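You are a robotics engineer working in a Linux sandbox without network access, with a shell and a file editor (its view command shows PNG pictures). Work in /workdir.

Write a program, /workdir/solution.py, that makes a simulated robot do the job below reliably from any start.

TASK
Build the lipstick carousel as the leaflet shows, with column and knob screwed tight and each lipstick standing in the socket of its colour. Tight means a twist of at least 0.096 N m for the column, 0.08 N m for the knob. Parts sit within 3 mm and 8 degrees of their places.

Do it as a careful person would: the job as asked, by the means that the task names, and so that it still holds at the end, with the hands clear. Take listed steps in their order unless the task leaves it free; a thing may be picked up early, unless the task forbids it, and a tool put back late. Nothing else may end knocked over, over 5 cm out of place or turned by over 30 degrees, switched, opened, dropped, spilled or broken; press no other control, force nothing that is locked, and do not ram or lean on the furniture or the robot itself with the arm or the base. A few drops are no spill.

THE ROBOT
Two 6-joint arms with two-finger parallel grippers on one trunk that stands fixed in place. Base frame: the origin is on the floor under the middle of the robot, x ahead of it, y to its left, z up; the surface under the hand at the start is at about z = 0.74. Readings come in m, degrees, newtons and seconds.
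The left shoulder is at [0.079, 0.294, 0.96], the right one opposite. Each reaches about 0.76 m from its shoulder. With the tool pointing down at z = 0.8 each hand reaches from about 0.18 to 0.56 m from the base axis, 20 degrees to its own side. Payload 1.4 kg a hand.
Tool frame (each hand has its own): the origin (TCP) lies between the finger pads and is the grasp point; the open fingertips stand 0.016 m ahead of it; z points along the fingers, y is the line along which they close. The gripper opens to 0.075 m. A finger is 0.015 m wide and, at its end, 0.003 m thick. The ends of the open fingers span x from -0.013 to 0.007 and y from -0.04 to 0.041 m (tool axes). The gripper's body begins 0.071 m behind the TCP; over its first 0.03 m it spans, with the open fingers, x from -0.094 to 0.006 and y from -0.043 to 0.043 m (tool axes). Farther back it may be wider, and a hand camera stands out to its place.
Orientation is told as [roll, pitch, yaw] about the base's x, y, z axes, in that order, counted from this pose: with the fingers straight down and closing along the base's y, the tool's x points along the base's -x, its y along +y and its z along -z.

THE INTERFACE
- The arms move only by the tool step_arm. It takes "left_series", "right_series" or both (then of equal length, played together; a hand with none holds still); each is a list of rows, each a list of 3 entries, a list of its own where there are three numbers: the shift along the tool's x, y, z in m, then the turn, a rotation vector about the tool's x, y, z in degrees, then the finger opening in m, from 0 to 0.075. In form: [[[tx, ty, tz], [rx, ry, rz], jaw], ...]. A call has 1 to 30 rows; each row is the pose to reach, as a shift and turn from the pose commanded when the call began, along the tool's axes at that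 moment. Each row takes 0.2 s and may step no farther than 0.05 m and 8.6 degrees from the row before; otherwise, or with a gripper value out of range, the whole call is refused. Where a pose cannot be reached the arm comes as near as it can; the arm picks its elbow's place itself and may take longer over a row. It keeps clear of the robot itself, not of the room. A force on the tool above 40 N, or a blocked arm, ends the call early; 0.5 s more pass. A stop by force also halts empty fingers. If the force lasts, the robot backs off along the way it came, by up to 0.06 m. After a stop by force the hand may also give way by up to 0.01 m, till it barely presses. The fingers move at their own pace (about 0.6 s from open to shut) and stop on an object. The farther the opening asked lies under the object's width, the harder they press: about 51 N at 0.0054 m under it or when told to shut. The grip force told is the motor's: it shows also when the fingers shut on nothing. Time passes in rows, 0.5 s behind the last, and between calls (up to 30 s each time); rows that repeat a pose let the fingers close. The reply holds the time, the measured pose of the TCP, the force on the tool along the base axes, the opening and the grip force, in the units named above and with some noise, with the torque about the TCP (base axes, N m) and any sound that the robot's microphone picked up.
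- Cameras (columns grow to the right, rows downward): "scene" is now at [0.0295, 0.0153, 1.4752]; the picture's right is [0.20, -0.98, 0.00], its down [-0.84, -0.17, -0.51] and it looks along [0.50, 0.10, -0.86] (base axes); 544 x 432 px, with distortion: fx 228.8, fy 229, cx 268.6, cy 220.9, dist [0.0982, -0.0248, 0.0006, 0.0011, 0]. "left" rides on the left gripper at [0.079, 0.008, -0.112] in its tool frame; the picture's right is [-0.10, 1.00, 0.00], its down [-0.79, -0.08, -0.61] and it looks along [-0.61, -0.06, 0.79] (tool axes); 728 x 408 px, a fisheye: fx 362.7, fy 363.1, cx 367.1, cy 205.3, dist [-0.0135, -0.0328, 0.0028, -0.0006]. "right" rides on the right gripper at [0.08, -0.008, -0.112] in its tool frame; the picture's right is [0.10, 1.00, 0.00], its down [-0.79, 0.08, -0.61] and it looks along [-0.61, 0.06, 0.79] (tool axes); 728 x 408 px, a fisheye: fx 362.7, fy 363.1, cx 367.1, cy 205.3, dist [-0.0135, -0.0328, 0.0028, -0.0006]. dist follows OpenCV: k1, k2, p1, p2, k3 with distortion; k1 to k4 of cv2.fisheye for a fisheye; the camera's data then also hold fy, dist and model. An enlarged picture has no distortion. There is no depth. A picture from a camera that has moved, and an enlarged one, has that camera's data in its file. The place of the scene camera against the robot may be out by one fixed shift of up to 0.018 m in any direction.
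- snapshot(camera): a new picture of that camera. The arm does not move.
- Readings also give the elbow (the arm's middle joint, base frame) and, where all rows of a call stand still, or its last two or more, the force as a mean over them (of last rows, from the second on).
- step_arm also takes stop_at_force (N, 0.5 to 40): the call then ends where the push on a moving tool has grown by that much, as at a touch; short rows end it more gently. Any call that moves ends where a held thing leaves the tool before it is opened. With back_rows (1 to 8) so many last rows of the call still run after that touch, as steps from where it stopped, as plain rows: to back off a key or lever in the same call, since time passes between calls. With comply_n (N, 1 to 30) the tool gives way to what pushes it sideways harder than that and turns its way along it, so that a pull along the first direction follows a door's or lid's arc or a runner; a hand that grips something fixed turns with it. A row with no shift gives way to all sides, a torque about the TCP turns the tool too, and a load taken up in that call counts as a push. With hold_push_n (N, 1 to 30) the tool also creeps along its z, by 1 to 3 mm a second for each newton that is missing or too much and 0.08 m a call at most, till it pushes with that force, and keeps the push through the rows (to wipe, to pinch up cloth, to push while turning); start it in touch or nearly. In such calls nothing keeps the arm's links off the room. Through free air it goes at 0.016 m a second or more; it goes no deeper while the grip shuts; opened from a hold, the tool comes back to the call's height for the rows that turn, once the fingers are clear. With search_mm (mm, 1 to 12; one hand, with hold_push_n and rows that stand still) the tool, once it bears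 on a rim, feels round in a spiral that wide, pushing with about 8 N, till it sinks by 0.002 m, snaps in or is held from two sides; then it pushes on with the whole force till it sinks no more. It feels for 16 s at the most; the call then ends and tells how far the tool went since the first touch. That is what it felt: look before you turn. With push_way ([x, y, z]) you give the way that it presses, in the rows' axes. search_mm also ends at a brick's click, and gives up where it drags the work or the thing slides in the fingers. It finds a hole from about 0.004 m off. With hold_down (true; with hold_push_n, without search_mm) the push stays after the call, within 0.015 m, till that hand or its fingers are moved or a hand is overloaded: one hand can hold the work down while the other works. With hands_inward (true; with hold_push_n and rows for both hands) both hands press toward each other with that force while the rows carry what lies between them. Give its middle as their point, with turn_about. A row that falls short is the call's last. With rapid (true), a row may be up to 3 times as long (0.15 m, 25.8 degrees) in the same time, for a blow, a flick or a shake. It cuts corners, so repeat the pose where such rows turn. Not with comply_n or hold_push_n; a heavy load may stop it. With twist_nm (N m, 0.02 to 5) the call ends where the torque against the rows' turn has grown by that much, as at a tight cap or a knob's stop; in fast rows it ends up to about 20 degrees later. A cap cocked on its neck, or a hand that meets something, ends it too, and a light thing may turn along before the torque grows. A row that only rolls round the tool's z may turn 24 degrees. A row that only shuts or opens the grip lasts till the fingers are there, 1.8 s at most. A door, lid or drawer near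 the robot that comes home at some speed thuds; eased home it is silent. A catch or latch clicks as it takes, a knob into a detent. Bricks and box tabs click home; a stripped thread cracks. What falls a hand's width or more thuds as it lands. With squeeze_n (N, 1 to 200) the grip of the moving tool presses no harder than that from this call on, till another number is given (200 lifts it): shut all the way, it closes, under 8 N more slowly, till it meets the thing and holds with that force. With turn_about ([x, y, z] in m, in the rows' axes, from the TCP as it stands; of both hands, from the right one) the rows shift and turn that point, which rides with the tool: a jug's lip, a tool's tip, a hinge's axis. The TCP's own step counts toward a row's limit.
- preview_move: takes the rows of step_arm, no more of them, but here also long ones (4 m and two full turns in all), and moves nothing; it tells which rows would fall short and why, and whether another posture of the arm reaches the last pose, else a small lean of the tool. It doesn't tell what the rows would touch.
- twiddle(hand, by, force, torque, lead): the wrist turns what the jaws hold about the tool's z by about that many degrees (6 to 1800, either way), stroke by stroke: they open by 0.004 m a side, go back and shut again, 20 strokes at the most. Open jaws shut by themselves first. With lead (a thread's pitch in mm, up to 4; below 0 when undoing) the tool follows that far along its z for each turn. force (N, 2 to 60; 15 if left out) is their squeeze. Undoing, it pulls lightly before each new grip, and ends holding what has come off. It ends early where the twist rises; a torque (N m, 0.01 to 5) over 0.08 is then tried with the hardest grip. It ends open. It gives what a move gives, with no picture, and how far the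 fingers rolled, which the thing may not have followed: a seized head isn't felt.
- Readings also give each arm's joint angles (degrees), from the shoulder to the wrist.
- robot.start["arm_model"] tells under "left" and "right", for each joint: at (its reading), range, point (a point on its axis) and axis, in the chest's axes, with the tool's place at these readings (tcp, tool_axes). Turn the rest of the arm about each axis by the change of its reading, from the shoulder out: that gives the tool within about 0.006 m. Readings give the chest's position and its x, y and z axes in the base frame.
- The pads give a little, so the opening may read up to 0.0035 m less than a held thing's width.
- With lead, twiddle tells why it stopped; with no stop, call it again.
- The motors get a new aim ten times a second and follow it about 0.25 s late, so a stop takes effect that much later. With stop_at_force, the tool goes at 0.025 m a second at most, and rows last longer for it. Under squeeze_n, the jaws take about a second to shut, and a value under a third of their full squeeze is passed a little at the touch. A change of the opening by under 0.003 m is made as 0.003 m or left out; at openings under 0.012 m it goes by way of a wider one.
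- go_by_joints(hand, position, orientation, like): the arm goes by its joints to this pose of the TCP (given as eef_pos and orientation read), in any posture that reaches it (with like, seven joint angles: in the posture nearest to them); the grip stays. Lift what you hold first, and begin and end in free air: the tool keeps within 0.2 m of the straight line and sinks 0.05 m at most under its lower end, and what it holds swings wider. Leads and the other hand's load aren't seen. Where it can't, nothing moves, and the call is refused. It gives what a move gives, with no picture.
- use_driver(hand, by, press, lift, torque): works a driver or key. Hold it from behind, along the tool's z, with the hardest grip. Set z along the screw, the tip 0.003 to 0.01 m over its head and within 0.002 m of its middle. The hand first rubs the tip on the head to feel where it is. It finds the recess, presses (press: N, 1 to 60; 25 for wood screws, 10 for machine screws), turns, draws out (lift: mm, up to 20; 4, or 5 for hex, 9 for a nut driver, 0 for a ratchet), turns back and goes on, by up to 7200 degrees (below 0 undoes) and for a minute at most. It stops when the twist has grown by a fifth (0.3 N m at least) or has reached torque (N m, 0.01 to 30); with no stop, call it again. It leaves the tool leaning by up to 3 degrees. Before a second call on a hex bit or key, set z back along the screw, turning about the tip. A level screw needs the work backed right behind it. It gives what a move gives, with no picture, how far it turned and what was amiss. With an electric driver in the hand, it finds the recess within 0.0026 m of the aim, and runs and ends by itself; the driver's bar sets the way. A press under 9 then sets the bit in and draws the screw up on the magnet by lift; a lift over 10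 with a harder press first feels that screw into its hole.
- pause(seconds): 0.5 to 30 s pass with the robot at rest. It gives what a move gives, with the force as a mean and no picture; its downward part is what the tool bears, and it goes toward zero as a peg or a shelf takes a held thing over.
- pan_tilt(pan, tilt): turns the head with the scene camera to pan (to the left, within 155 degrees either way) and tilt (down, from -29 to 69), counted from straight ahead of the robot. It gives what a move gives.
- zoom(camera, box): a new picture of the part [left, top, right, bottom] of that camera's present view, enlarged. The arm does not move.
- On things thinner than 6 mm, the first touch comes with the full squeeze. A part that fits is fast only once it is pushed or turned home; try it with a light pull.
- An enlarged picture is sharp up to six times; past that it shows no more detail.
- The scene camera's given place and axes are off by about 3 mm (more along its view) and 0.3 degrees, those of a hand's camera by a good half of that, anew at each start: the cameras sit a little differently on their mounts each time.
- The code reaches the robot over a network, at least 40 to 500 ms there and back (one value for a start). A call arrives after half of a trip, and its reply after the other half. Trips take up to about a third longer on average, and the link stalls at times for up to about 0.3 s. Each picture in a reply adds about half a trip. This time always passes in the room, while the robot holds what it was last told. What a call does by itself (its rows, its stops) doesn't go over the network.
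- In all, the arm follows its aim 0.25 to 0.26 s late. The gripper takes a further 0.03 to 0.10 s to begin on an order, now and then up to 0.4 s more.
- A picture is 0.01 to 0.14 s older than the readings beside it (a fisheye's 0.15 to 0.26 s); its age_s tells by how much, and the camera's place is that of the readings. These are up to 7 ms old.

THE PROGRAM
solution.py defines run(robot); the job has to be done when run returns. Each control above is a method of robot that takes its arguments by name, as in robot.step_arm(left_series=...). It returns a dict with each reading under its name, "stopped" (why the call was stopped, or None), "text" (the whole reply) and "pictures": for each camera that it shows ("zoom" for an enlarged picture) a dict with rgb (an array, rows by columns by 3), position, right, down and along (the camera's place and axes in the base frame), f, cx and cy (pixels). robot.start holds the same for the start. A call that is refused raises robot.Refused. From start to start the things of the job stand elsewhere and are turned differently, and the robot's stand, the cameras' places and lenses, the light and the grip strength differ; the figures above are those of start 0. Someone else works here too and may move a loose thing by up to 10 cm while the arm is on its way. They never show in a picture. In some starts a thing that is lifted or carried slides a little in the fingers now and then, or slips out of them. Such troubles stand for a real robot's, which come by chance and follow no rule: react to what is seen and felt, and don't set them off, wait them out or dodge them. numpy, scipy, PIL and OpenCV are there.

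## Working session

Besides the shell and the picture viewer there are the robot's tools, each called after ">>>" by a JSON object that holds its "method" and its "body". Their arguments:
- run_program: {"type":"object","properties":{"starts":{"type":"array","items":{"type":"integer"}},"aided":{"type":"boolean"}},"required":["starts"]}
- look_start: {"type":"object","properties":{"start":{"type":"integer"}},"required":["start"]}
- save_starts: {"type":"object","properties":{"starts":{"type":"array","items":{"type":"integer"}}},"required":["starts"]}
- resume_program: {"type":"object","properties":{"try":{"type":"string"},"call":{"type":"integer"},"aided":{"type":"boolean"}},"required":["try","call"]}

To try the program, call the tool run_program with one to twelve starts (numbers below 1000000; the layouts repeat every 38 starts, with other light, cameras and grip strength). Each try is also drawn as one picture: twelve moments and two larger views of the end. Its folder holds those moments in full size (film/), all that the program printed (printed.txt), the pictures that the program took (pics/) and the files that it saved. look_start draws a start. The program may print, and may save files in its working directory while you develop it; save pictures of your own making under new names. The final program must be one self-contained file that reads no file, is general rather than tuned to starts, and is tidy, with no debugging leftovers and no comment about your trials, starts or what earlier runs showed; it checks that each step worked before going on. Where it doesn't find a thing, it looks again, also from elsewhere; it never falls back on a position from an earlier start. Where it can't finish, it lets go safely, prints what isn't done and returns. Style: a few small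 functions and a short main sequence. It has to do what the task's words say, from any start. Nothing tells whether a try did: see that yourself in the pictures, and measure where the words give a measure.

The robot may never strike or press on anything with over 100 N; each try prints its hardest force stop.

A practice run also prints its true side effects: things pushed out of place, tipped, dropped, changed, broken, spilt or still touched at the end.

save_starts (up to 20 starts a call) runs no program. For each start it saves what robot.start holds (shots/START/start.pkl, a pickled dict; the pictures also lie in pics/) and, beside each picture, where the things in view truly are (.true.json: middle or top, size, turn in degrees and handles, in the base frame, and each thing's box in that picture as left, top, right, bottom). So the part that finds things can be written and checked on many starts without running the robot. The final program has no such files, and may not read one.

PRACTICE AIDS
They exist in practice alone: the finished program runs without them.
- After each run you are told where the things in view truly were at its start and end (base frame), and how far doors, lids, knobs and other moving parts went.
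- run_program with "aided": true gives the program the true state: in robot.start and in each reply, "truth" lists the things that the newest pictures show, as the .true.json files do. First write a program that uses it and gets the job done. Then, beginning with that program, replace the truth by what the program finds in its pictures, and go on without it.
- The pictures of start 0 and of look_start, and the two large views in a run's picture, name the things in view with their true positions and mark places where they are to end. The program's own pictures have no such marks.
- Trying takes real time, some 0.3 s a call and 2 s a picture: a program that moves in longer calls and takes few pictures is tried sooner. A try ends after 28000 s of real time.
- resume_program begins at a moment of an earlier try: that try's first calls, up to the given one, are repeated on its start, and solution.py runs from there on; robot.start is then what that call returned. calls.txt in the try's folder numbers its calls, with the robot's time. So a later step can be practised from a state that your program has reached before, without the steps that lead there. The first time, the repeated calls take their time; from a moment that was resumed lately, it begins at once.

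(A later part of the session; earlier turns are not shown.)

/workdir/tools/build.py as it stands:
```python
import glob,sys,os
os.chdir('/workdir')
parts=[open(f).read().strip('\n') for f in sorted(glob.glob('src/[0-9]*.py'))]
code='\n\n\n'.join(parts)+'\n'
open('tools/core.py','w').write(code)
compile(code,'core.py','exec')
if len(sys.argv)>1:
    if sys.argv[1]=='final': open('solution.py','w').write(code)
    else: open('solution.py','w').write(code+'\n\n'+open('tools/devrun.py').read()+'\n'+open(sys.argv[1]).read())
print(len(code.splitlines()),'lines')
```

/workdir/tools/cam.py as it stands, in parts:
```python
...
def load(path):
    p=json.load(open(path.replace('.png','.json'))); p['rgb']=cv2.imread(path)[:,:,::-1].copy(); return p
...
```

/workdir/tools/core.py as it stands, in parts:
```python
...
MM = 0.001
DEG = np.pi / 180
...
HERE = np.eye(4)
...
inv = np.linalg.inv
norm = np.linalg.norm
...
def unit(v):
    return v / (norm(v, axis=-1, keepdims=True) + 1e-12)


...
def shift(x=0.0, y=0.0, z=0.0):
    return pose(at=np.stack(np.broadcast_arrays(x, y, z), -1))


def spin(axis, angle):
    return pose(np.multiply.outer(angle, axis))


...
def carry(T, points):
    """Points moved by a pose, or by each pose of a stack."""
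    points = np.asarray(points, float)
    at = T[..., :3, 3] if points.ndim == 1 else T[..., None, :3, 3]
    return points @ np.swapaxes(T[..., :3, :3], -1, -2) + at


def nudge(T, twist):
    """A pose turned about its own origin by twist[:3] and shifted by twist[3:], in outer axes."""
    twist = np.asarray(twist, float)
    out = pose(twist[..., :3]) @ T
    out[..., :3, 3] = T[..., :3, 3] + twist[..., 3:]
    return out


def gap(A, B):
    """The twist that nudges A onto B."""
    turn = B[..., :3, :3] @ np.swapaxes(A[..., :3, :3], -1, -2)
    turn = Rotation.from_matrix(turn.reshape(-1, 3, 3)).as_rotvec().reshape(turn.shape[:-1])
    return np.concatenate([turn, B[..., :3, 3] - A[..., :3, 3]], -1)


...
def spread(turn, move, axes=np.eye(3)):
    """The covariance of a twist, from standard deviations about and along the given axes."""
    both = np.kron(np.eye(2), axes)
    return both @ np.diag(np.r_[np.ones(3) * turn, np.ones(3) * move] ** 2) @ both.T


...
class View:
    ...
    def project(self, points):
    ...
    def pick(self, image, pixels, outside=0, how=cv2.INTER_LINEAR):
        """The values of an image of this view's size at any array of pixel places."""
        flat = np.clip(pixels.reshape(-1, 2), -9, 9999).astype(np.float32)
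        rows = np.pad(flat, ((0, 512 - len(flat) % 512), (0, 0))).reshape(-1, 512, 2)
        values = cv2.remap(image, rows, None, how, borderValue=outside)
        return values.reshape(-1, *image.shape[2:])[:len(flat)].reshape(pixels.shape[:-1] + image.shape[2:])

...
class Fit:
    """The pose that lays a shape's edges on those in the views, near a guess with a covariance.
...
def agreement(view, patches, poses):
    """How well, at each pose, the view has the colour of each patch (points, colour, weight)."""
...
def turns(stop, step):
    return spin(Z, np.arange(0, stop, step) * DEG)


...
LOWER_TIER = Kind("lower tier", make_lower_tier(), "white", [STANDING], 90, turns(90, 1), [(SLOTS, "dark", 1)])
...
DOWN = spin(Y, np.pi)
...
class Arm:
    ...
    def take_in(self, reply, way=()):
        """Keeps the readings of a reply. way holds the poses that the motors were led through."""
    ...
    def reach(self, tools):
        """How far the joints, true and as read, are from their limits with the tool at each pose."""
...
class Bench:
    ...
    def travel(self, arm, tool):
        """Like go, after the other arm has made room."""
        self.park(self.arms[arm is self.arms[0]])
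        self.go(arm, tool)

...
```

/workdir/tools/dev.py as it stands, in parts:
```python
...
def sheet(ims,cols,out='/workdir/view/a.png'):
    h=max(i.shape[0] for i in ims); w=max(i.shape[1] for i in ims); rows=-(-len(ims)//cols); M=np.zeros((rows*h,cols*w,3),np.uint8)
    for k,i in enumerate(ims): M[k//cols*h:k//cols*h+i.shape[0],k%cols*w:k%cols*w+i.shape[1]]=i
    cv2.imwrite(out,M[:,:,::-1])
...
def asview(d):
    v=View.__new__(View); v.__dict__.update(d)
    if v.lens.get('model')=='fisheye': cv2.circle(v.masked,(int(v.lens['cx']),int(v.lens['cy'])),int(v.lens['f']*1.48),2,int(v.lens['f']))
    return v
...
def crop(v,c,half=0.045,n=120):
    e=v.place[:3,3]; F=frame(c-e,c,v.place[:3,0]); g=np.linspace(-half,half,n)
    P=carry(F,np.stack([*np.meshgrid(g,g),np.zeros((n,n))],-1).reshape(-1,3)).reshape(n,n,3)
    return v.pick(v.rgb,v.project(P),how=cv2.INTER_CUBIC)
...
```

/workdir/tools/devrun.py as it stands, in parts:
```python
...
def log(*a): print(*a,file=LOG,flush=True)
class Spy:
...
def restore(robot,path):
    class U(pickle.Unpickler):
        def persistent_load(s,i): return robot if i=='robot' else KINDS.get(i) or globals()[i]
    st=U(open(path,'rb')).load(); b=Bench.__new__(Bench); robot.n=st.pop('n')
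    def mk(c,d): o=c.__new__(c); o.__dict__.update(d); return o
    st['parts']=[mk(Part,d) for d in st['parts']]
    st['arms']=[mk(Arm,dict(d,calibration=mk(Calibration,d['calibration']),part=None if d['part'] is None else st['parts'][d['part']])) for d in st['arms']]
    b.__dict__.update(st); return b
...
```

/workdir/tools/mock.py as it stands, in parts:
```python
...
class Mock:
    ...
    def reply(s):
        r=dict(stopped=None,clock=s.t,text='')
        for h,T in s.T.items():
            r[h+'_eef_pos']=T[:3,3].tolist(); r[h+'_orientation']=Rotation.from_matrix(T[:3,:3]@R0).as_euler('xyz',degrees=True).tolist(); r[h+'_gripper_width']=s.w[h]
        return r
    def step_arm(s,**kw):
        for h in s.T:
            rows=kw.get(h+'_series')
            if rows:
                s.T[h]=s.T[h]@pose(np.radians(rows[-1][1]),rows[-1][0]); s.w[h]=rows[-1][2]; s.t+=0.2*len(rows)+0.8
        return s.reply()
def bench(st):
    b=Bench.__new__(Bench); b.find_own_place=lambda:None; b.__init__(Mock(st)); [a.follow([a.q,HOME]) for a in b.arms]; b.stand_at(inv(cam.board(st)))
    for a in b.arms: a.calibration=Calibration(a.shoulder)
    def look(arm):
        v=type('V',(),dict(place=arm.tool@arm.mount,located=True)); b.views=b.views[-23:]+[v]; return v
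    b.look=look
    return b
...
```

```bash
cd /workdir; cut -c1-260 runs/012_start0/log.txt
```

```text
bearing ring left -1.01
   lifted t 147.6 lag [-0.  -0.2  0.2  0.5 -0.3  2.7] F [0.8, -0.8, -1.1] None T [-0.03, -0.01, -0.02] w 0.047 30.5 
   grip [-0.18  0.28  0.13 -1.17 -0.03 -0.56] 0.69 71 True ([-0.9, -0.7, -1.2], np.float64(25.5), 27) ([0.1, -1.0, -0.5], np.float64(25.7), 27)
   grip [ 0.54  1.09 -0.47 -0.28  0.23 -0.05] 0.85 65 True ([-0.3, -1.1, 0.2], np.float64(1.5), 1)
   above t 161.7 lag [-0.4  0.1  0.   0.3 -1.5 -0.4] F [-0.2, -0.9, 0.8] None T [0.02, 0.0, -0.03] w 0.047 30.3 [ 0.12 -0.16 -0.01  0.49  1.26 54.77]
   z 52 t 162.8 lag [-0.3 -0.2  0.1  0.6 -1.5 -0.2] F [-1.2, 1.0, 1.1] None T [0.04, -0.01, -0.02] w 0.047 30.4 [-0.15  0.3  -0.04 -0.41 -0.08 51.89]
   z 49 t 163.9 lag [-0.4 -0.2  0.2  0.4 -0.4 -0.9] F [0.9, 0.4, -0.4] None T [0.03, -0.02, -0.01] w 0.047 30.4 [ 0.11  0.   -0.13  0.28 -1.03 49.68]
   z 46 t 165.0 lag [-0.3 -0.2 -0.1  0.4 -1.  -0.6] F [-0.9, -0.1, 0.5] None T [0.02, -0.01, -0.05] w 0.047 30.5 [-0.08 -0.03  0.02 -0.94 -1.01 45.67]
   z 0 t 167.8 lag [ 0.1 -0.4 -0.1  0.7 -0.  -3.5] F [-3.9, 2.8, 7.5] None T [0.08, -0.03, 0.03] w 0.047 29.7 [-0.42  0.19  0.06 -0.37 -1.07  2.86]
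   z -2 t 168.9 lag [ 0.5 -0.7 -0.   1.8  1.6 -7.1] F [-6.9, 5.5, 16.9] None T [0.17, -0.24, 0.11] w 0.047 30.4 [-0.44  0.35  0.05 -0.69 -1.06  1.61]
   open t 170.4 lag [ 0.9 -1.5  0.2  5.3  2.4 -7.1] F [-5.6, 3.5, 18.8] [-6.25, 4.22, 18.63] T [0.28, -0.24, 0.2] w 0.0594 0.0 
   after [-0.43 -0.1   0.    0.31  0.28 -0.5 ] 0.4 58 ([0.0, 0.0, -2.2], np.float64(0.0), 0)
lower tier left -0.0
   lifted t 197.5 lag [ 0.1 -0.2 -0.1 -0.5 -0.3  1.3] F [-2.0, -0.8, -1.6] None T [0.0, 0.01, -0.03] w 0.0268 29.7 
   grip [ 0.05  0.33  0.05  0.95  0.54 -0.41] 0.66 378 True ([-0.0, 0.3, 0.1], np.float64(0.2), 0) ([0.2, 1.3, 0.5], np.float64(0.4), 0)
   grip [-0.38  0.08 -0.3   0.06  0.36  0.04] 0.65 375 True ([0.3, 0.1, 0.3], np.float64(0.2), 0)
   above t 216.7 lag [ 0.2 -0.2  0.1 -0.4  0.9  0.4] F [-0.3, 0.3, -0.7] None T [-0.01, 0.0, -0.03] w 0.0268 30.7 [ 0.07  0.08 -0.16  0.03 -0.2  46.59]
   z 44 t 218.0 lag [ 0.2 -0.2  0.1  0.4  0.1  0.6] F [6.4, -3.0, -2.1] None T [-0.02, 0.03, -0.01] w 0.0268 31.0 [ 0.05 -0.02  0.   -0.98  0.62 43.77]
   z 41 t 219.1 lag [ 0.2 -0.1  0.1 -0.4 -0.  -0.4] F [-2.0, 2.0, -2.2] None T [-0.07, -0.03, -0.01] w 0.0268 30.3 [ 0.02 -0.11 -0.08  0.53 -0.45 42.02]
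   z 38 t 220.2 lag [ 0.2  0.1  0.2 -0.3  0.9 -0.7] F [-0.4, 0.2, -1.3] None T [-0.01, 0.0, -0.04] w 0.0268 30.0 [-0.01 -0.21  0.06  0.54 -0.06 38.2 ]
   z 0 t 222.6 lag [-0.1 -0.1  0.  -0.5  0.4 -3.1] F [-1.3, -0.4, 4.8] None T [-0.02, -0.03, -0.02] w 0.0268 30.4 [ 0.26  0.23  0.1  -0.04  0.43  2.46]
   z -2 t 223.7 lag [-0.2  0.3 -0.1  0.  -0.8 -6.1] F [2.1, -3.2, 12.5] None T [0.05, 0.44, -0.01] w 0.0268 30.8 [ 0.17 -0.37  0.16 -0.16  1.61  0.89]
   open t 225.2 lag [-0.4 -0.2 -0.2  0.4 -0.9 -1.5] F [-0.4, 0.2, 0.9] [-0.98, 0.25, 3.34] T [0.07, -0.01, 0.04] w 0.0398 0.0 
   after [ 0.19 -0.1  -0.15 -0.36  0.09  2.99] 0.88 391 ([1.0, 0.0, -2.4], np.float64(0.0), 0)
== checkpoint low call 153 clock 231
divider left -0.0
   lifted t 245.3 lag [-0.  -0.3  0.  -0.5 -0.4  0.7] F [0.4, -0.5, -2.3] None T [-0.02, 0.01, 0.0] w 0.0023 31.4 
   grip [-0.46  0.11 -0.07  0.19  0.14 -0.14] 0.83 36 True ([-0.3, 0.2, -1.0], np.float64(0.1), 0) ([-0.4, 0.1, -0.9], np.float64(0.5), 0)
   grip [ 0.36 -0.25 -0.04 -0.44 -0.34 -0.05] 1.0 36 True ([-0.7, 0.4, 0.1], np.float64(0.8), 1)
   base [ 0.05 -0.05 -0.24  0.16  0.31  0.39] 0.62 366
   above t 262.4 lag [-0.1  0.1 -0.2  0.3  0.3  0.2] F [1.4, -2.0, 0.1] None T [0.04, 0.03, 0.01] w 0.0023 31.4 [-0.17 -0.13 -0.22 -0.24 -0.1  12.25]
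   z 10 t 263.7 lag [ 0.1  0.2  0.   0.2  0.2 -1.7] F [2.7, -0.9, 2.3] None T [0.09, -0.06, 0.01] w 0.0023 30.9 [-0.17 -0.13 -0.22  0.13 -0.11 11.83]
   z 7 t 264.7 lag [ 0.2  0.2 -0.2  1.   0.7 -5. ] F [-1.4, 0.9, 7.8] None T [0.19, -0.16, 0.01] w 0.0023 30.9 [-0.1  -0.01  0.31 -0.28  0.13 10.22]
   z 4 t 265.8 lag [ 0.4 -0.4 -0.1  2.2  1.1 -9. ] F [-1.7, 1.6, 14.7] None T [0.25, -0.34, 0.07] w 0.0023 31.5 [-0.2   0.63 -0.06 -1.81 -0.65  8.06]
clock: 282.7
left_eef_pos: [0.379, 0.0518, 0.8405]
left_orientation: [-2.4, -1.4, 24.8]
left_force: [-2.8, 0.5, 6.3]
left_mean force: [-0.66, 0.4, 7.97]
left_torque: [0.17, -0.19, 0.06]
left_gripper_width: 0.0023
left_finger_force: 30.9
left_joint angles: [32.6, 36.9, 0.0, 87.6, 52.7, 89.8, 57.3]
left_elbow: [0.2112, 0.2039, 1.1711]
right_eef_pos: [0.259, -0.3012, 1.0342]
right_orientation: [2.4, 
   search t 282.7 lag [0. 0. 0. 0. 0. 0.] F [-2.8, 0.5, 6.3] [-0.66, 0.4, 7.97] T [0.17, -0.19, 0.06] w 0.0023 30.9 [ 0.46 -0.05 -0.68 -1.06 -0.26  8.48]
   z 0 t 284.0 lag [ 0.5 -1.  -0.3  4.1  1.4 -3.6] F [-0.8, -0.8, 12.6] None T [0.31, -0.24, -0.04] w 0.0024 31.4 [-0.48  1.02  0.15 -5.92 -3.13  3.57]
   z -2 t 285.2 lag [ 1.4 -2.8 -0.4 10.7  4.2 -6.5] F [-3.3, -1.2, 14.6] None T [0.33, -0.24, 0.03] w 0.0023 31.3 [-0.93  1.7   0.19 -8.01 -3.58  0.88]
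   open t 286.7 lag [ 0.6 -0.5 -0.7  2.8  1.5  2.6] F [-0.2, 0.7, 1.0] [-0.08, -0.32, 2.85] T [-0.01, 0.04, -0.01] w 0.0153 0.1 
   after [ 0.47  0.03 -0.06 -0.03 -0.42  0.03] 0.65 71 ([2.9, 2.4, -6.7], np.float64(0.1), 12)
divider left -0.01
   lifted t 307.1 lag [ 0.5 -0.4 -0.6  2.7 -0.4  5.4] F [-0.6, -1.0, -1.3] None T [-0.01, -0.02, 0.01] w 0.0023 31.7 
   grip [ 0.2  -0.52  0.21 -0.78  0.37 -0.04] 0.94 32 True ([-0.1, -1.0, 0.5], np.float64(0.1), 0) ([0.4, -0.6, 0.7], np.float64(0.6), 0)
   grip [ 0.44  0.21  0.    0.19 -0.29  0.03] 0.84 32 True ([0.2, -0.5, 0.5], np.float64(0.2), 1)
   base [-0.15 -0.11  0.3  -0.01 -1.09  0.29] 0.59 330
   above t 321.3 lag [ 0.2 -0.2 -0.7  0.1  0.1  3.6] F [-0.8, 0.3, 0.4] None T [0.02, -0.02, 0.0] w 0.0023 31.2 [ 0.1   0.12 -0.2   0.16  0.09 14.07]
   z 10 t 322.4 lag [ 0.1 -0.3 -0.5  0.5  0.1  2.9] F [-2.4, 1.5, 1.6] None T [-0.05, -0.02, 0.01] w 0.0023 31.3 [ 0.11  0.12 -0.14 -0.24  0.51 10.77]
   z 7 t 323.4 lag [ 0.1 -0.2 -0.5  1.3 -0.4 -0.1] F [-3.9, 3.0, 6.9] None T [0.08, 0.05, 0.01] w 0.0023 31.5 [-0.02 -0.07  0.03 -0.5   0.75  9.95]
   z 4 t 324.5 lag [ 0.1 -0.  -0.7  2.  -1.1 -4.9] F [1.1, -1.7, 15.8] None T [0.13, 0.27, 0.01] w 0.0023 32.1 [-0.06 -0.21  0.18 -0.34  0.93  8.73]
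clock: 341.4
left_eef_pos: [0.4458, 0.0524, 0.8453]
left_orientation: [3.3, -8.9, -64.1]
left_force: [-2.9, 0.5, 8.2]
left_mean force: [-0.32, -0.13, 7.89]
left_torque: [0.06, 0.11, 0.01]
left_gripper_width: 0.0023
left_finger_force: 31.1
left_joint angles: [34.8, 46.2, 0.0, 69.9, 54.5, 88.6, -28.9]
left_elbow: [0.2331, 0.1803, 1.143]
right_eef_pos: [0.259, -0.3012, 1.0342]
right_orientation: [2.4
   search t 341.4 lag [0. 0. 0. 0. 0. 0.] F [-2.9, 0.5, 8.2] [-0.32, -0.13, 7.89] T [0.06, 0.11, 0.01] w 0.0023 31.1 [ 0.2  -0.29 -0.01  0.14  1.82  9.78]
   z 0 t 342.7 lag [-0.2  0.3 -0.1 -0.   0.4 -7.3] F [-0.5, -0.7, 18.8] None T [0.21, 0.3, -0.01] w 0.0023 31.4 [ 0.22 -0.3   0.19  0.81  0.52  7.27]
   z -2 t 344.0 lag [  0.    0.8  -0.1  -1.9   1.8 -10.8] F [-0.4, -0.9, 24.6] None T [0.22, 0.27, -0.06] w 0.0024 31.6 [-0.24 -0.51  0.    2.27 -1.61  2.75]
   open t 345.4 lag [ 0.1  0.  -0.  -0.3  1.9  2.7] F [-1.2, 0.2, 1.5] [-1.26, 0.28, 5.59] T [0.06, 0.0, 0.04] w 0.0154 0.1 
   after [-0.47  0.72 -0.69  0.03  0.14  0.  ] 0.76 71 ([-2.9, 3.2, -6.2], np.float64(0.2), 12)
divider left -0.0
   lifted t 364.7 lag [ 0.2 -0.5 -0.3 -0.3  2.   7.8] F [1.8, -0.9, -0.5] None T [0.02, 0.0, 0.0] w 0.0023 30.9 
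   grip [ 0.19  0.9  -0.01  0.88 -0.21  0.08] 0.76 34 True ([-0.5, 0.4, 0.1], np.float64(0.1), 0) ([-0.9, 0.3, -0.0], np.float64(1.0), 0)
   grip [-0.05 -0.53 -0.01 -0.57  0.05 -0.05] 0.82 34 True ([-0.0, -0.5, 0.6], np.float64(0.9), 1)
   base [ 0.12 -0.17  1.41 -0.    0.39  0.31] 0.7 329
   above t 372.9 lag [ 0.5 -0.4 -0.1  0.2  2.5  6.2] F [1.6, -1.1, -0.4] None T [0.0, -0.02, 0.0] w 0.0023 31.5 [ 0.05  0.13  0.12 -0.23  0.2  11.75]
   z 10 t 373.9 lag [ 0.5 -0.6 -0.2  0.6  2.7  4.9] F [4.3, -2.4, 2.3] None T [0.02, 0.09, -0.04] w 0.0023 31.2 [ 0.    0.21  0.15 -0.52  0.03 11.14]
   z 7 t 375.0 lag [ 0.7 -0.5 -0.3  1.6  2.3  1.5] F [2.6, -1.3, 8.4] None T [0.04, 0.13, 0.02] w 0.0023 31.0 [-0.26 -0.15  0.07 -1.04 -0.01 10.26]
   z 4 t 376.1 lag [ 1.1 -0.7 -0.   2.8  2.6 -3.1] F [0.7, 0.8, 14.0] None T [0.0, 0.23, 0.0] w 0.0023 31.1 [-0.37  0.26 -0.2  -1.34 -0.67  8.57]
clock: 393.0
left_eef_pos: [0.4555, 0.0976, 0.8411]
left_orientation: [-2.1, -6.6, 26.5]
left_force: [-4.0, 2.0, 4.9]
left_mean force: [-0.27, 0.55, 8.06]
left_torque: [0.02, 0.09, 0.04]
left_gripper_width: 0.0023
left_finger_force: 31.2
left_joint angles: [24.2, 44.0, 0.0, 74.8, 55.4, 93.8, 50.4]
left_elbow: [0.2449, 0.2171, 1.1501]
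right_eef_pos: [0.259, -0.3012, 1.0342]
right_orientation: [2.4,
   search t 393.0 lag [0. 0. 0. 0. 0. 0.] F [-4.0, 2.0, 4.9] [-0.27, 0.55, 8.06] T [0.02, 0.09, 0.04] w 0.0023 31.2 [-0.09  0.09 -0.97 -0.85 -0.37  9.59]
   z 0 t 394.3 lag [ 0.2  0.2 -0.7  0.5 -0.8 -6.9] F [1.8, 0.5, 19.7] None T [0.01, 0.33, -0.03] w 0.0023 31.3 [-0.17 -0.25  0.5  -1.04 -0.55  6.81]
   z -2 t 396.0 lag [-0.1  1.5 -0.9 -5.8 -3.8 -7.3] F [1.1, 4.4, 19.3] None T [0.0, 0.3, -0.04] w 0.0024 28.3 [ 0.34 -1.28  0.11  7.15  2.96 -0.8 ]
   open t 397.3 lag [-0.8  0.2 -1.1 -0.4 -3.4  5.7] F [2.8, -0.8, -0.4] [2.15, -0.1, 2.88] T [0.03, 0.03, -0.03] w 0.0154 0.0 
   after [-0.5  -0.42 -0.33 -0.03 -0.28  0.03] 0.59 74 ([-3.5, -1.4, -5.8], np.float64(0.3), 12)
divider left -0.0
   lifted t 415.7 lag [-0.2  0.2 -1.   1.4 -1.3  4.9] F [-4.7, 0.5, -1.3] None T [0.0, -0.05, 0.04] w 0.0023 31.6 
   grip [ 0.25 -0.99 -0.09 -1.08 -0.11 -0.01] 0.83 36 True ([-0.6, -0.0, 0.7], np.float64(0.1), 0) ([-0.0, -0.0, 0.7], np.float64(1.1), 0)
   grip [ 0.03 -0.75  0.07 -1.04  0.12 -0.16] 0.94 36 True ([0.1, -0.4, 0.4], np.float64(0.6), 1)
   base [-0.05 -0.03 -0.08 -0.49  0.26  0.13] 0.63 268
   above t 430.0 lag [-0.6  0.1 -1.   0.1  0.1  5.5] F [1.3, -1.6, -0.5] None T [0.03, 0.01, 0.05] w 0.0023 31.0 [ 0.24  0.24 -0.06 -0.84  0.71 12.03]
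   z 10 t 431.1 lag [-0.5 -0.1 -0.9  0.6 -0.2  4.6] F [-0.1, 0.0, 1.4] None T [0.04, 0.0, -0.01] w 0.0023 31.7 [-0.16  0.14 -0.17 -1.05 -0.54 10.94]
   z 7 t 432.2 lag [-0.4  0.2 -1.1  0.4  0.1  3.9] F [-2.8, 1.1, 0.3] None T [0.03, -0.02, -0.04] w 0.0023 31.0 [-0.05 -0.26  0.12  0.48 -0.29  7.59]
   z 4 t 433.2 lag [-0.3  0.3 -1.1  0.2  0.7  3.9] F [-1.0, 0.0, 1.1] None T [0.03, 0.02, 0.01] w 0.0023 30.3 [-0.09 -0.17  0.06  0.4  -0.53  4.03]
   z 0 t 434.3 lag [-0.2  0.5 -1.2  0.2  0.3  2.7] F [1.4, -1.1, 5.1] None T [-0.16, -0.02, 0.02] w 0.0023 30.7 [-0.09 -0.17  0.05 -0.12 -0.26  1.15]
   z -2 t 435.4 lag [-0.4  0.2 -1.3  0.1  0.7  0.2] F [0.7, 0.2, 9.8] None T [-0.3, -0.04, -0.02] w 0.0023 31.3 [ 0.21  0.32  0.05 -0.13 -0.2   0.65]
   open t 436.9 lag [-0.4  0.2 -1.3  0.1 -0.1  2.5] F [-0.6, 0.0, 1.2] [-0.28, -0.42, 2.57] T [0.01, 0.01, 0.03] w 0.0153 0.0 
   after [ 0.18 -0.29 -0.47  0.34  0.18 -0.02] 0.82 68 ([0.5, -0.5, -1.0], np.float64(0.4), 0)
== checkpoint div call 279 clock 443
```

View /workdir/runs/012_start0/film.png

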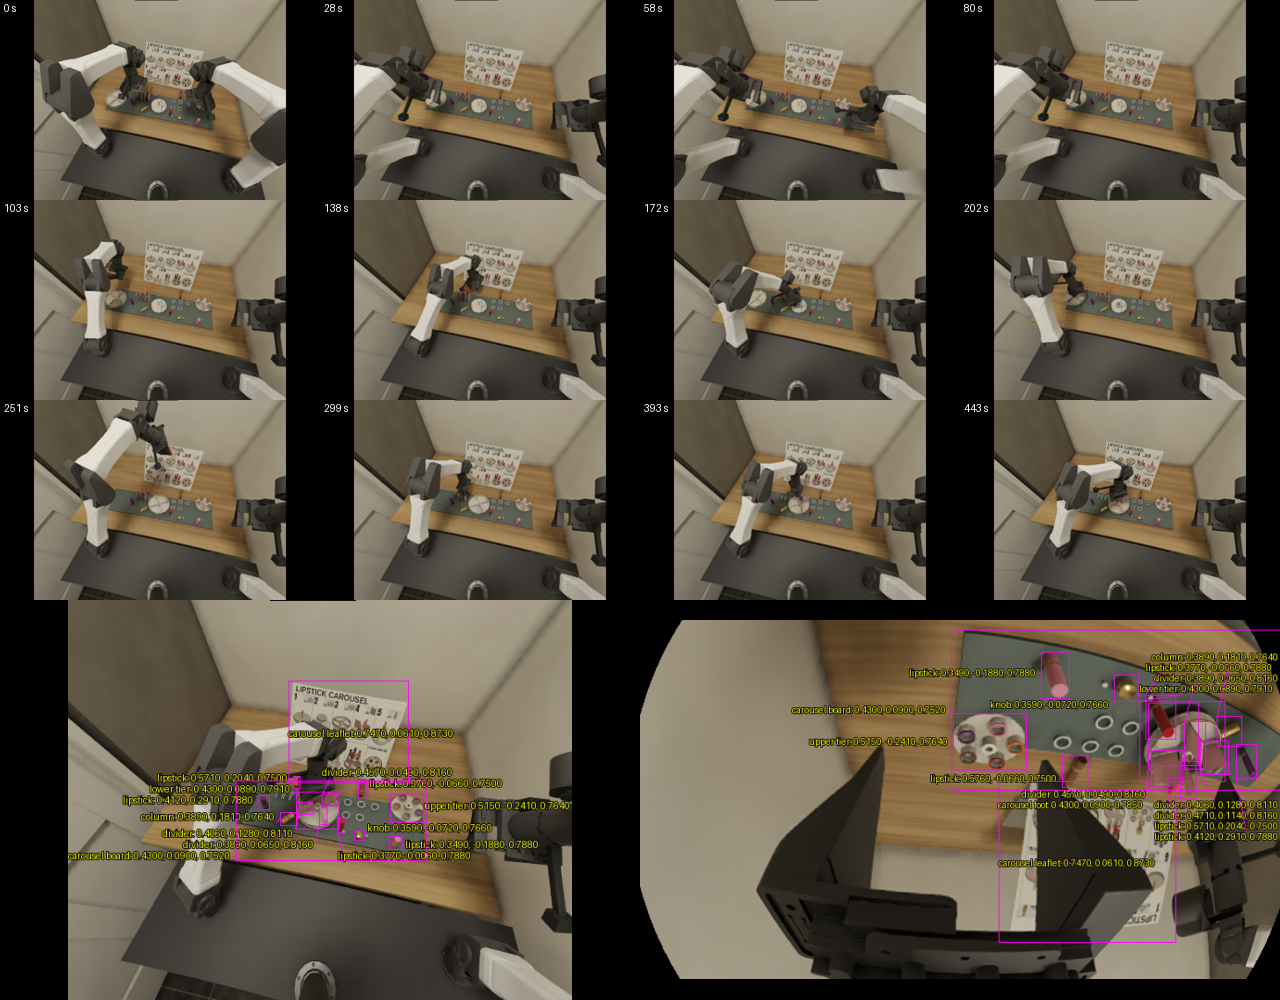

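```bash
cd /workdir; export PYTHONPATH=$PYTHONPATH:/workdir/tools OMP_NUM_THREADS=1; ls runs/012_start0/ | tr '\n' ' '; ls runs/006_start16/pics | tr '\n' ' '; cat > /tmp/t17.py <<'E'
from dev import *
F=sorted(glob.glob('runs/012_start0/v_*.pkl'),key=lambda f:int(f.split('_')[-1][:-4]))
ims=[]
for f in [F[5],F[7],F[-1]]:
    v=asview(pickle.load(open(f,'rb'))); im=crop(v,np.array([0,0,.04]),.085,420).astype(np.float32); ims.append((255*np.clip(im/np.percentile(im,99.5),0,1)).astype(np.uint8))
sheet(ims,3)
E
python /tmp/t17.py
```

```text
calls.txt cp_div.pkl cp_low.pkl film film.png log.txt pics printed.txt solution.py v_108.pkl v_129.pkl v_136.pkl v_153.pkl v_160.pkl v_167.pkl v_185.pkl v_194.pkl v_201.pkl v_219.pkl v_227.pkl v_229.pkl v_242.pkl v_255.pkl v_262.pkl v_279.pkl v_84.pkl v_91.pkl 000_left.json 000_left.png 000_right.json 000_right.png 000_scene.json 000_scene.png 003_left.json 003_left.png 005_zoom.json 005_zoom.png 007_left.json 007_left.png 008_zoom.json 008_zoom.png 011_left.json 011_left.png 012_zoom.json 012_zoom.png 014_left.json 014_left.png 015_zoom.json 015_zoom.png 018_left.json 018_left.png 019_zoom.json 019_zoom.png 021_left.json 021_left.png 022_zoom.json 022_zoom.png 025_left.json 025_left.png 026_zoom.json 026_zoom.png 028_left.json 028_left.png 029_zoom.json 029_zoom.png 032_left.json 032_left.png 033_zoom.json 033_zoom.png 035_left.json 035_left.png 036_zoom.json 036_zoom.png 039_left.json 039_left.png 040_zoom.json 040_zoom.png 044_right.json 044_right.png 045_zoom.json 045_zoom.png 047_right.json 047_right.png 048_zoom.json 048_zoom.png 051_right.json 051_right.png 052_zoom.json 052_zoom.png 054_right.json 054_right.png 055_zoom.json 055_zoom.png 058_right.json 058_right.png 059_zoom.json 059_zoom.png 061_right.json 061_right.png 062_zoom.json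 062_zoom.png 065_right.json 065_right.png 066_zoom.json 066_zoom.png 068_right.json 068_right.png 069_zoom.json 069_zoom.png 
```

View /workdir/view/a.png

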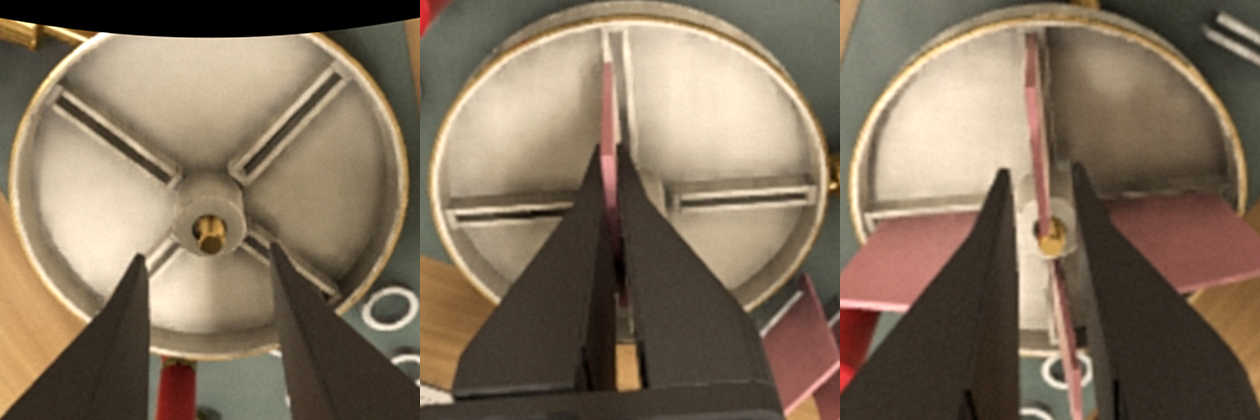

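```bash
cd /workdir; export PYTHONPATH=$PYTHONPATH:/workdir/tools OMP_NUM_THREADS=1; cat > /tmp/t18.py <<'E'
from dev import *
ims=[]
G=[]
for n in (153,167):
    v=asview(pickle.load(open(f'runs/012_start0/v_{n}.pkl','rb')))
    c=[shift(z=.024)@t for t in turns(90,1)]; T=c[np.argmax(agreement(v,LOWER_TIER.marks,np.array(c)))]
    T=Fit(LOWER_TIER.shape,T,spread([.5*DEG,.5*DEG,2*DEG],1*MM),[v]).pose; print(T[:3,3]*1000); G.append(([v],T))
    for k in range(4):
        xs=np.arange(10,80,1/8); ys=np.arange(-7,7,1/8)
        P=np.stack(np.broadcast_arrays(xs[None],ys[:,None],14.9),-1)*MM
        im=v.pick(v.rgb,v.project(carry(T@spin(Z,k*np.pi/2),P.reshape(-1,3))).reshape(*P.shape[:2],2),how=cv2.INTER_CUBIC).astype(np.float32); im=(255*np.clip(im/np.percentile(im,99.5),0,1)).astype(np.uint8)
        for x in range(15,80,5): im[::4,(x-10)*8]=(0,255,255); cv2.putText(im,str(x),((x-10)*8,10),0,.35,(0,0,255))
        ims.append(im)
sheet(ims,2)
E
python /tmp/t18.py
```

```text
[-0.26  0.19 25.33]
[-0.67 -0.13 24.44]
```

View /workdir/view/a.png

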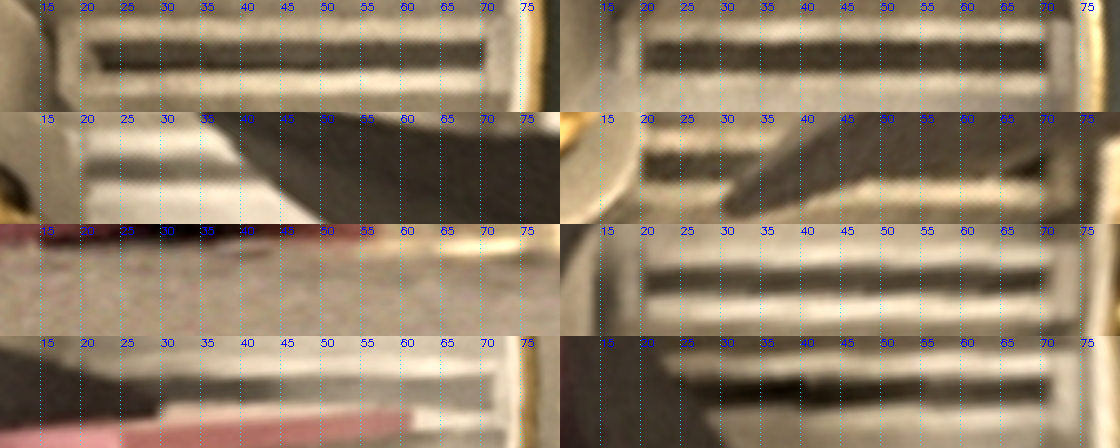

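```bash
cd /workdir; export PYTHONPATH=$PYTHONPATH:/workdir/tools OMP_NUM_THREADS=1
cat > tools/x3.py <<'E'
def run(robot):
    robot=Spy(robot); n={130:0,127:1,122:16}[round(robot.start['clock'])]; bench=restore(robot,f'/workdir/runs/011_start{n}/cp_found.pkl'); D=[]
    for arm in bench.arms:
        T=[shift(z=.14)@t@DOWN@spin(Y,a*DEG) for t in turns(360,15) for a in (0,-20,20)]; T=np.array(T); T=T[np.argmax(arm.reach(T))]
        bench.travel(arm,T)
        def go(tw,rest=1):
            aim=nudge(arm.aim,tw); row=gap(HERE,inv(arm.aim)@aim); rows=[[row[3:].tolist(),(row[:3]/DEG).tolist(),.075]]*(1+rest)
            arm.take_in(robot.step_arm(**{arm.side+'_series':rows})); arm.aim=aim; D.append((arm.side,arm.aim,arm.read,{k:v for k,v in arm.reply.items() if k.startswith(arm.side) or k=='clock'}))
        p=arm.read[:3,3]; side=unit(np.cross(Z,p)); out=np.cross(side,Z)
        for d,rot in((side,Z/norm(p[:2])),(out,0*Z),(Z,0*Z)):
            for s in [3,0,0,-.5,-.5,-.5,-.5,-.5,-.5,0,.5,.5,.5,.5,-3,0,3]: go(np.r_[rot,d]*s*MM)
    pickle.dump(D,open('steps.pkl','wb'))
E
python tools/build.py tools/x3.py
```

```text
1568 lines
```

>>> {"method": "resume_program", "body": {"try": "011_start1", "call": 62}}

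```text
start 1: the program ran to its end; ended at 272 s after 105 calls; force stops 0; side effects: none; picture: runs/013_start1/film.png
truly, at the start (base frame, m): bearing ring middle [0.375, 0.17, 0.754], turned 102.0 degrees; lower tier middle [0.538, 0.354, 0.767], turned 13.0 degrees; divider middle [0.528, 0.218, 0.782], turned 0.0 degrees; divider middle [0.528, 0.188, 0.782], turned 0.0 degrees; divider middle [0.528, 0.158, 0.782], turned 0.0 degrees; divider middle [0.528, 0.128, 0.782], turned 0.0 degrees; upper tier middle [0.541, -0.288, 0.764], turned 119.0 degrees; lipstick middle [0.333, -0.041, 0.75], turned 88.0 degrees; lipstick middle [0.618, 0.175, 0.75], turned 90.0 degrees; lipstick middle [0.428, -0.194, 0.788], turned 2.0 degrees; lipstick middle [0.617, 0.121, 0.75], turned -101.0 degrees; lipstick middle [0.568, 0.037, 0.788], turned -105.0 degrees; column middle [0.461, -0.056, 0.765], turned 135.0 degrees; knob middle [0.515, -0.111, 0.766], turned 45.0 degrees; carousel foot middle [0.48, 0.04, 0.785], turned -90.0 degrees; carousel board middle [0.48, 0.04, 0.752], turned -90.0 degrees
truly, at the end (base frame, m): bearing ring middle [0.375, 0.17, 0.754], turned 102.0 degrees; lower tier middle [0.538, 0.354, 0.767], turned 13.0 degrees; divider middle [0.528, 0.218, 0.782], turned 0.0 degrees; divider middle [0.528, 0.188, 0.782], turned 0.0 degrees; divider middle [0.528, 0.158, 0.782], turned 0.0 degrees; divider middle [0.528, 0.128, 0.782], turned 0.0 degrees; upper tier middle [0.541, -0.288, 0.764], turned 119.0 degrees; lipstick middle [0.333, -0.041, 0.75], turned 88.0 degrees; lipstick middle [0.618, 0.175, 0.75], turned 90.0 degrees; lipstick middle [0.428, -0.194, 0.788], turned 2.0 degrees; lipstick middle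 [0.617, 0.121, 0.75], turned -101.0 degrees; lipstick middle [0.568, 0.037, 0.788], turned -105.0 degrees; column middle [0.461, -0.056, 0.765], turned 135.0 degrees; knob middle [0.515, -0.111, 0.766], turned 45.0 degrees; carousel foot middle [0.48, 0.04, 0.785], turned -90.0 degrees; carousel board middle [0.48, 0.04, 0.752], turned -90.0 degrees
```

```bash
cd /workdir; export PYTHONPATH=$PYTHONPATH:/workdir/tools OMP_NUM_THREADS=1; cat > /tmp/t19.py <<'E'
from dev import *
D=pickle.load(open('runs/013_start1/steps.pkl','rb'))
for k in range(6):
    B=D[17*k:17*k+17]; p=B[0][2][:3,3]; side=unit(np.cross(Z,p)); out=np.cross(side,Z); d=[side,out,Z][k%3]; h=B[0][0]
    f=lambda v:' '.join('%5.1f'%x for x in v)
    print(h,'side out up'.split()[k%3])
    print(' aim ',f([(b[1]-B[0][1])[:3,3]@d/MM for b in B])); print(' read',f([(b[2]-B[0][2])[:3,3]@d/MM for b in B]))
    if k%3: e=[0,Z,out][k%3]; print(' oth ',f([(b[2]-B[0][2])[:3,3]@e/MM for b in B]))
    print(' F   ',f([np.array(b[3][h+'_force'])@d for b in B]))
E
python /tmp/t19.py
```

```text
left side
 aim    0.0   0.0   0.0  -0.5  -1.0  -1.5  -2.0  -2.5  -3.0  -3.0  -2.5  -2.0  -1.5  -1.0  -4.0  -4.0  -1.0
 read   0.0  -0.2  -0.1  -0.3  -0.3  -1.3  -2.0  -2.1  -2.1  -2.1  -2.1  -2.1  -1.3  -1.3  -4.3  -4.1  -0.9
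 F     -0.5   0.4  -0.5   0.0  -0.2   0.2   0.5   0.6   1.3  -0.8  -0.5   1.2  -0.1  -0.2   0.8  -0.8  -1.0
left out
 aim    0.0   0.0   0.0  -0.5  -1.0  -1.5  -2.0  -2.5  -3.0  -3.0  -2.5  -2.0  -1.5  -1.0  -4.0  -4.0  -1.0
 read   0.0   0.0   0.1  -0.4  -1.9  -2.6  -3.3  -4.2  -4.2  -4.2  -4.2  -2.6  -2.7  -1.5  -4.2  -4.2  -0.7
 oth    0.0   0.0   0.0  -0.4  -2.0  -2.0  -2.0  -1.7  -1.7  -1.7  -1.7  -0.9  -0.9  -0.5  -1.7  -1.8  -0.3
 F     -4.0  -3.1  -4.0   0.5   3.1   3.2   3.2   4.0   2.6   2.4   3.5   0.8   1.0  -2.2   3.4   4.0  -4.1
left up
 aim    0.0   0.0   0.0  -0.5  -1.0  -1.5  -2.0  -2.5  -3.0  -3.0  -2.5  -2.0  -1.5  -1.0  -4.0  -4.0  -1.0
 read   0.0   0.1   0.1   0.1  -1.0  -2.0  -2.0  -2.5  -3.6  -3.6  -3.6  -3.0  -2.8  -1.0  -4.0  -4.0  -1.2
 oth    0.0   0.0   0.0   0.0  -0.4  -0.8  -0.8  -0.6  -1.7  -1.7  -1.7  -1.1  -1.1  -0.6  -1.3  -1.3  -0.2
 F     -1.2  -0.4  -0.4  -0.3   0.4   0.2   0.0  -0.1  -0.2   0.6   0.4   0.1   0.2   0.8  -0.4  -1.1  -1.0
right side
 aim    0.0   0.0   0.0  -0.5  -1.0  -1.5  -2.0  -2.5  -3.0  -3.0  -2.5  -2.0  -1.5  -1.0  -4.0  -4.0  -1.0
 read   0.0   0.0   0.0  -0.5  -0.5  -1.0  -2.2  -2.2  -2.2  -2.2  -2.2  -2.2  -1.5  -1.5  -3.3  -3.4  -1.2
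 F      0.4  -0.2  -0.2   1.3  -0.5  -0.8   1.1   0.5   0.6   0.7   1.2   1.1   0.3   0.4   1.2   0.8  -0.7
right out
 aim    0.0   0.0   0.0  -0.5  -1.0  -1.5  -2.0  -2.5  -3.0  -3.0  -2.5  -2.0  -1.5  -1.0  -4.0  -4.0  -1.0
 read   0.0   0.0  -0.1  -0.1  -0.5  -2.0  -2.2  -2.2  -3.6  -3.6  -2.5  -1.9  -1.9  -1.1  -3.8  -3.7  -1.0
 oth    0.0  -0.1  -0.2  -0.3  -0.9  -2.3  -2.5  -2.5  -3.2  -3.2  -0.8  -0.3  -0.3  -0.9  -2.9  -2.1   0.0
 F      1.1   1.5   1.5   1.5  -2.7   1.6   3.1   2.9   2.9   3.2   6.8  -3.6  -2.7  -2.0   3.7   4.5   0.6
right up
 aim    0.0   0.0   0.0  -0.5  -1.0  -1.5  -2.0  -2.5  -3.0  -3.0  -2.5  -2.0  -1.5  -1.0  -4.0  -4.0  -1.0
 read   0.0   0.0   0.0   0.0  -0.9  -1.4  -3.3  -3.3  -3.0  -3.0  -3.3  -3.3  -2.4  -2.6  -3.8  -3.6  -0.9
 oth    0.0   0.1   0.1   0.1  -0.2  -0.2  -0.4  -0.4   0.2   0.2  -0.0  -0.1  -0.3  -0.3   0.4   0.4   0.1
 F      0.0  -0.3   0.4   0.3   0.1   0.1  -0.9  -0.5   0.2  -0.4  -0.3   0.3   0.1   0.8  -0.6   0.8   0.3
```

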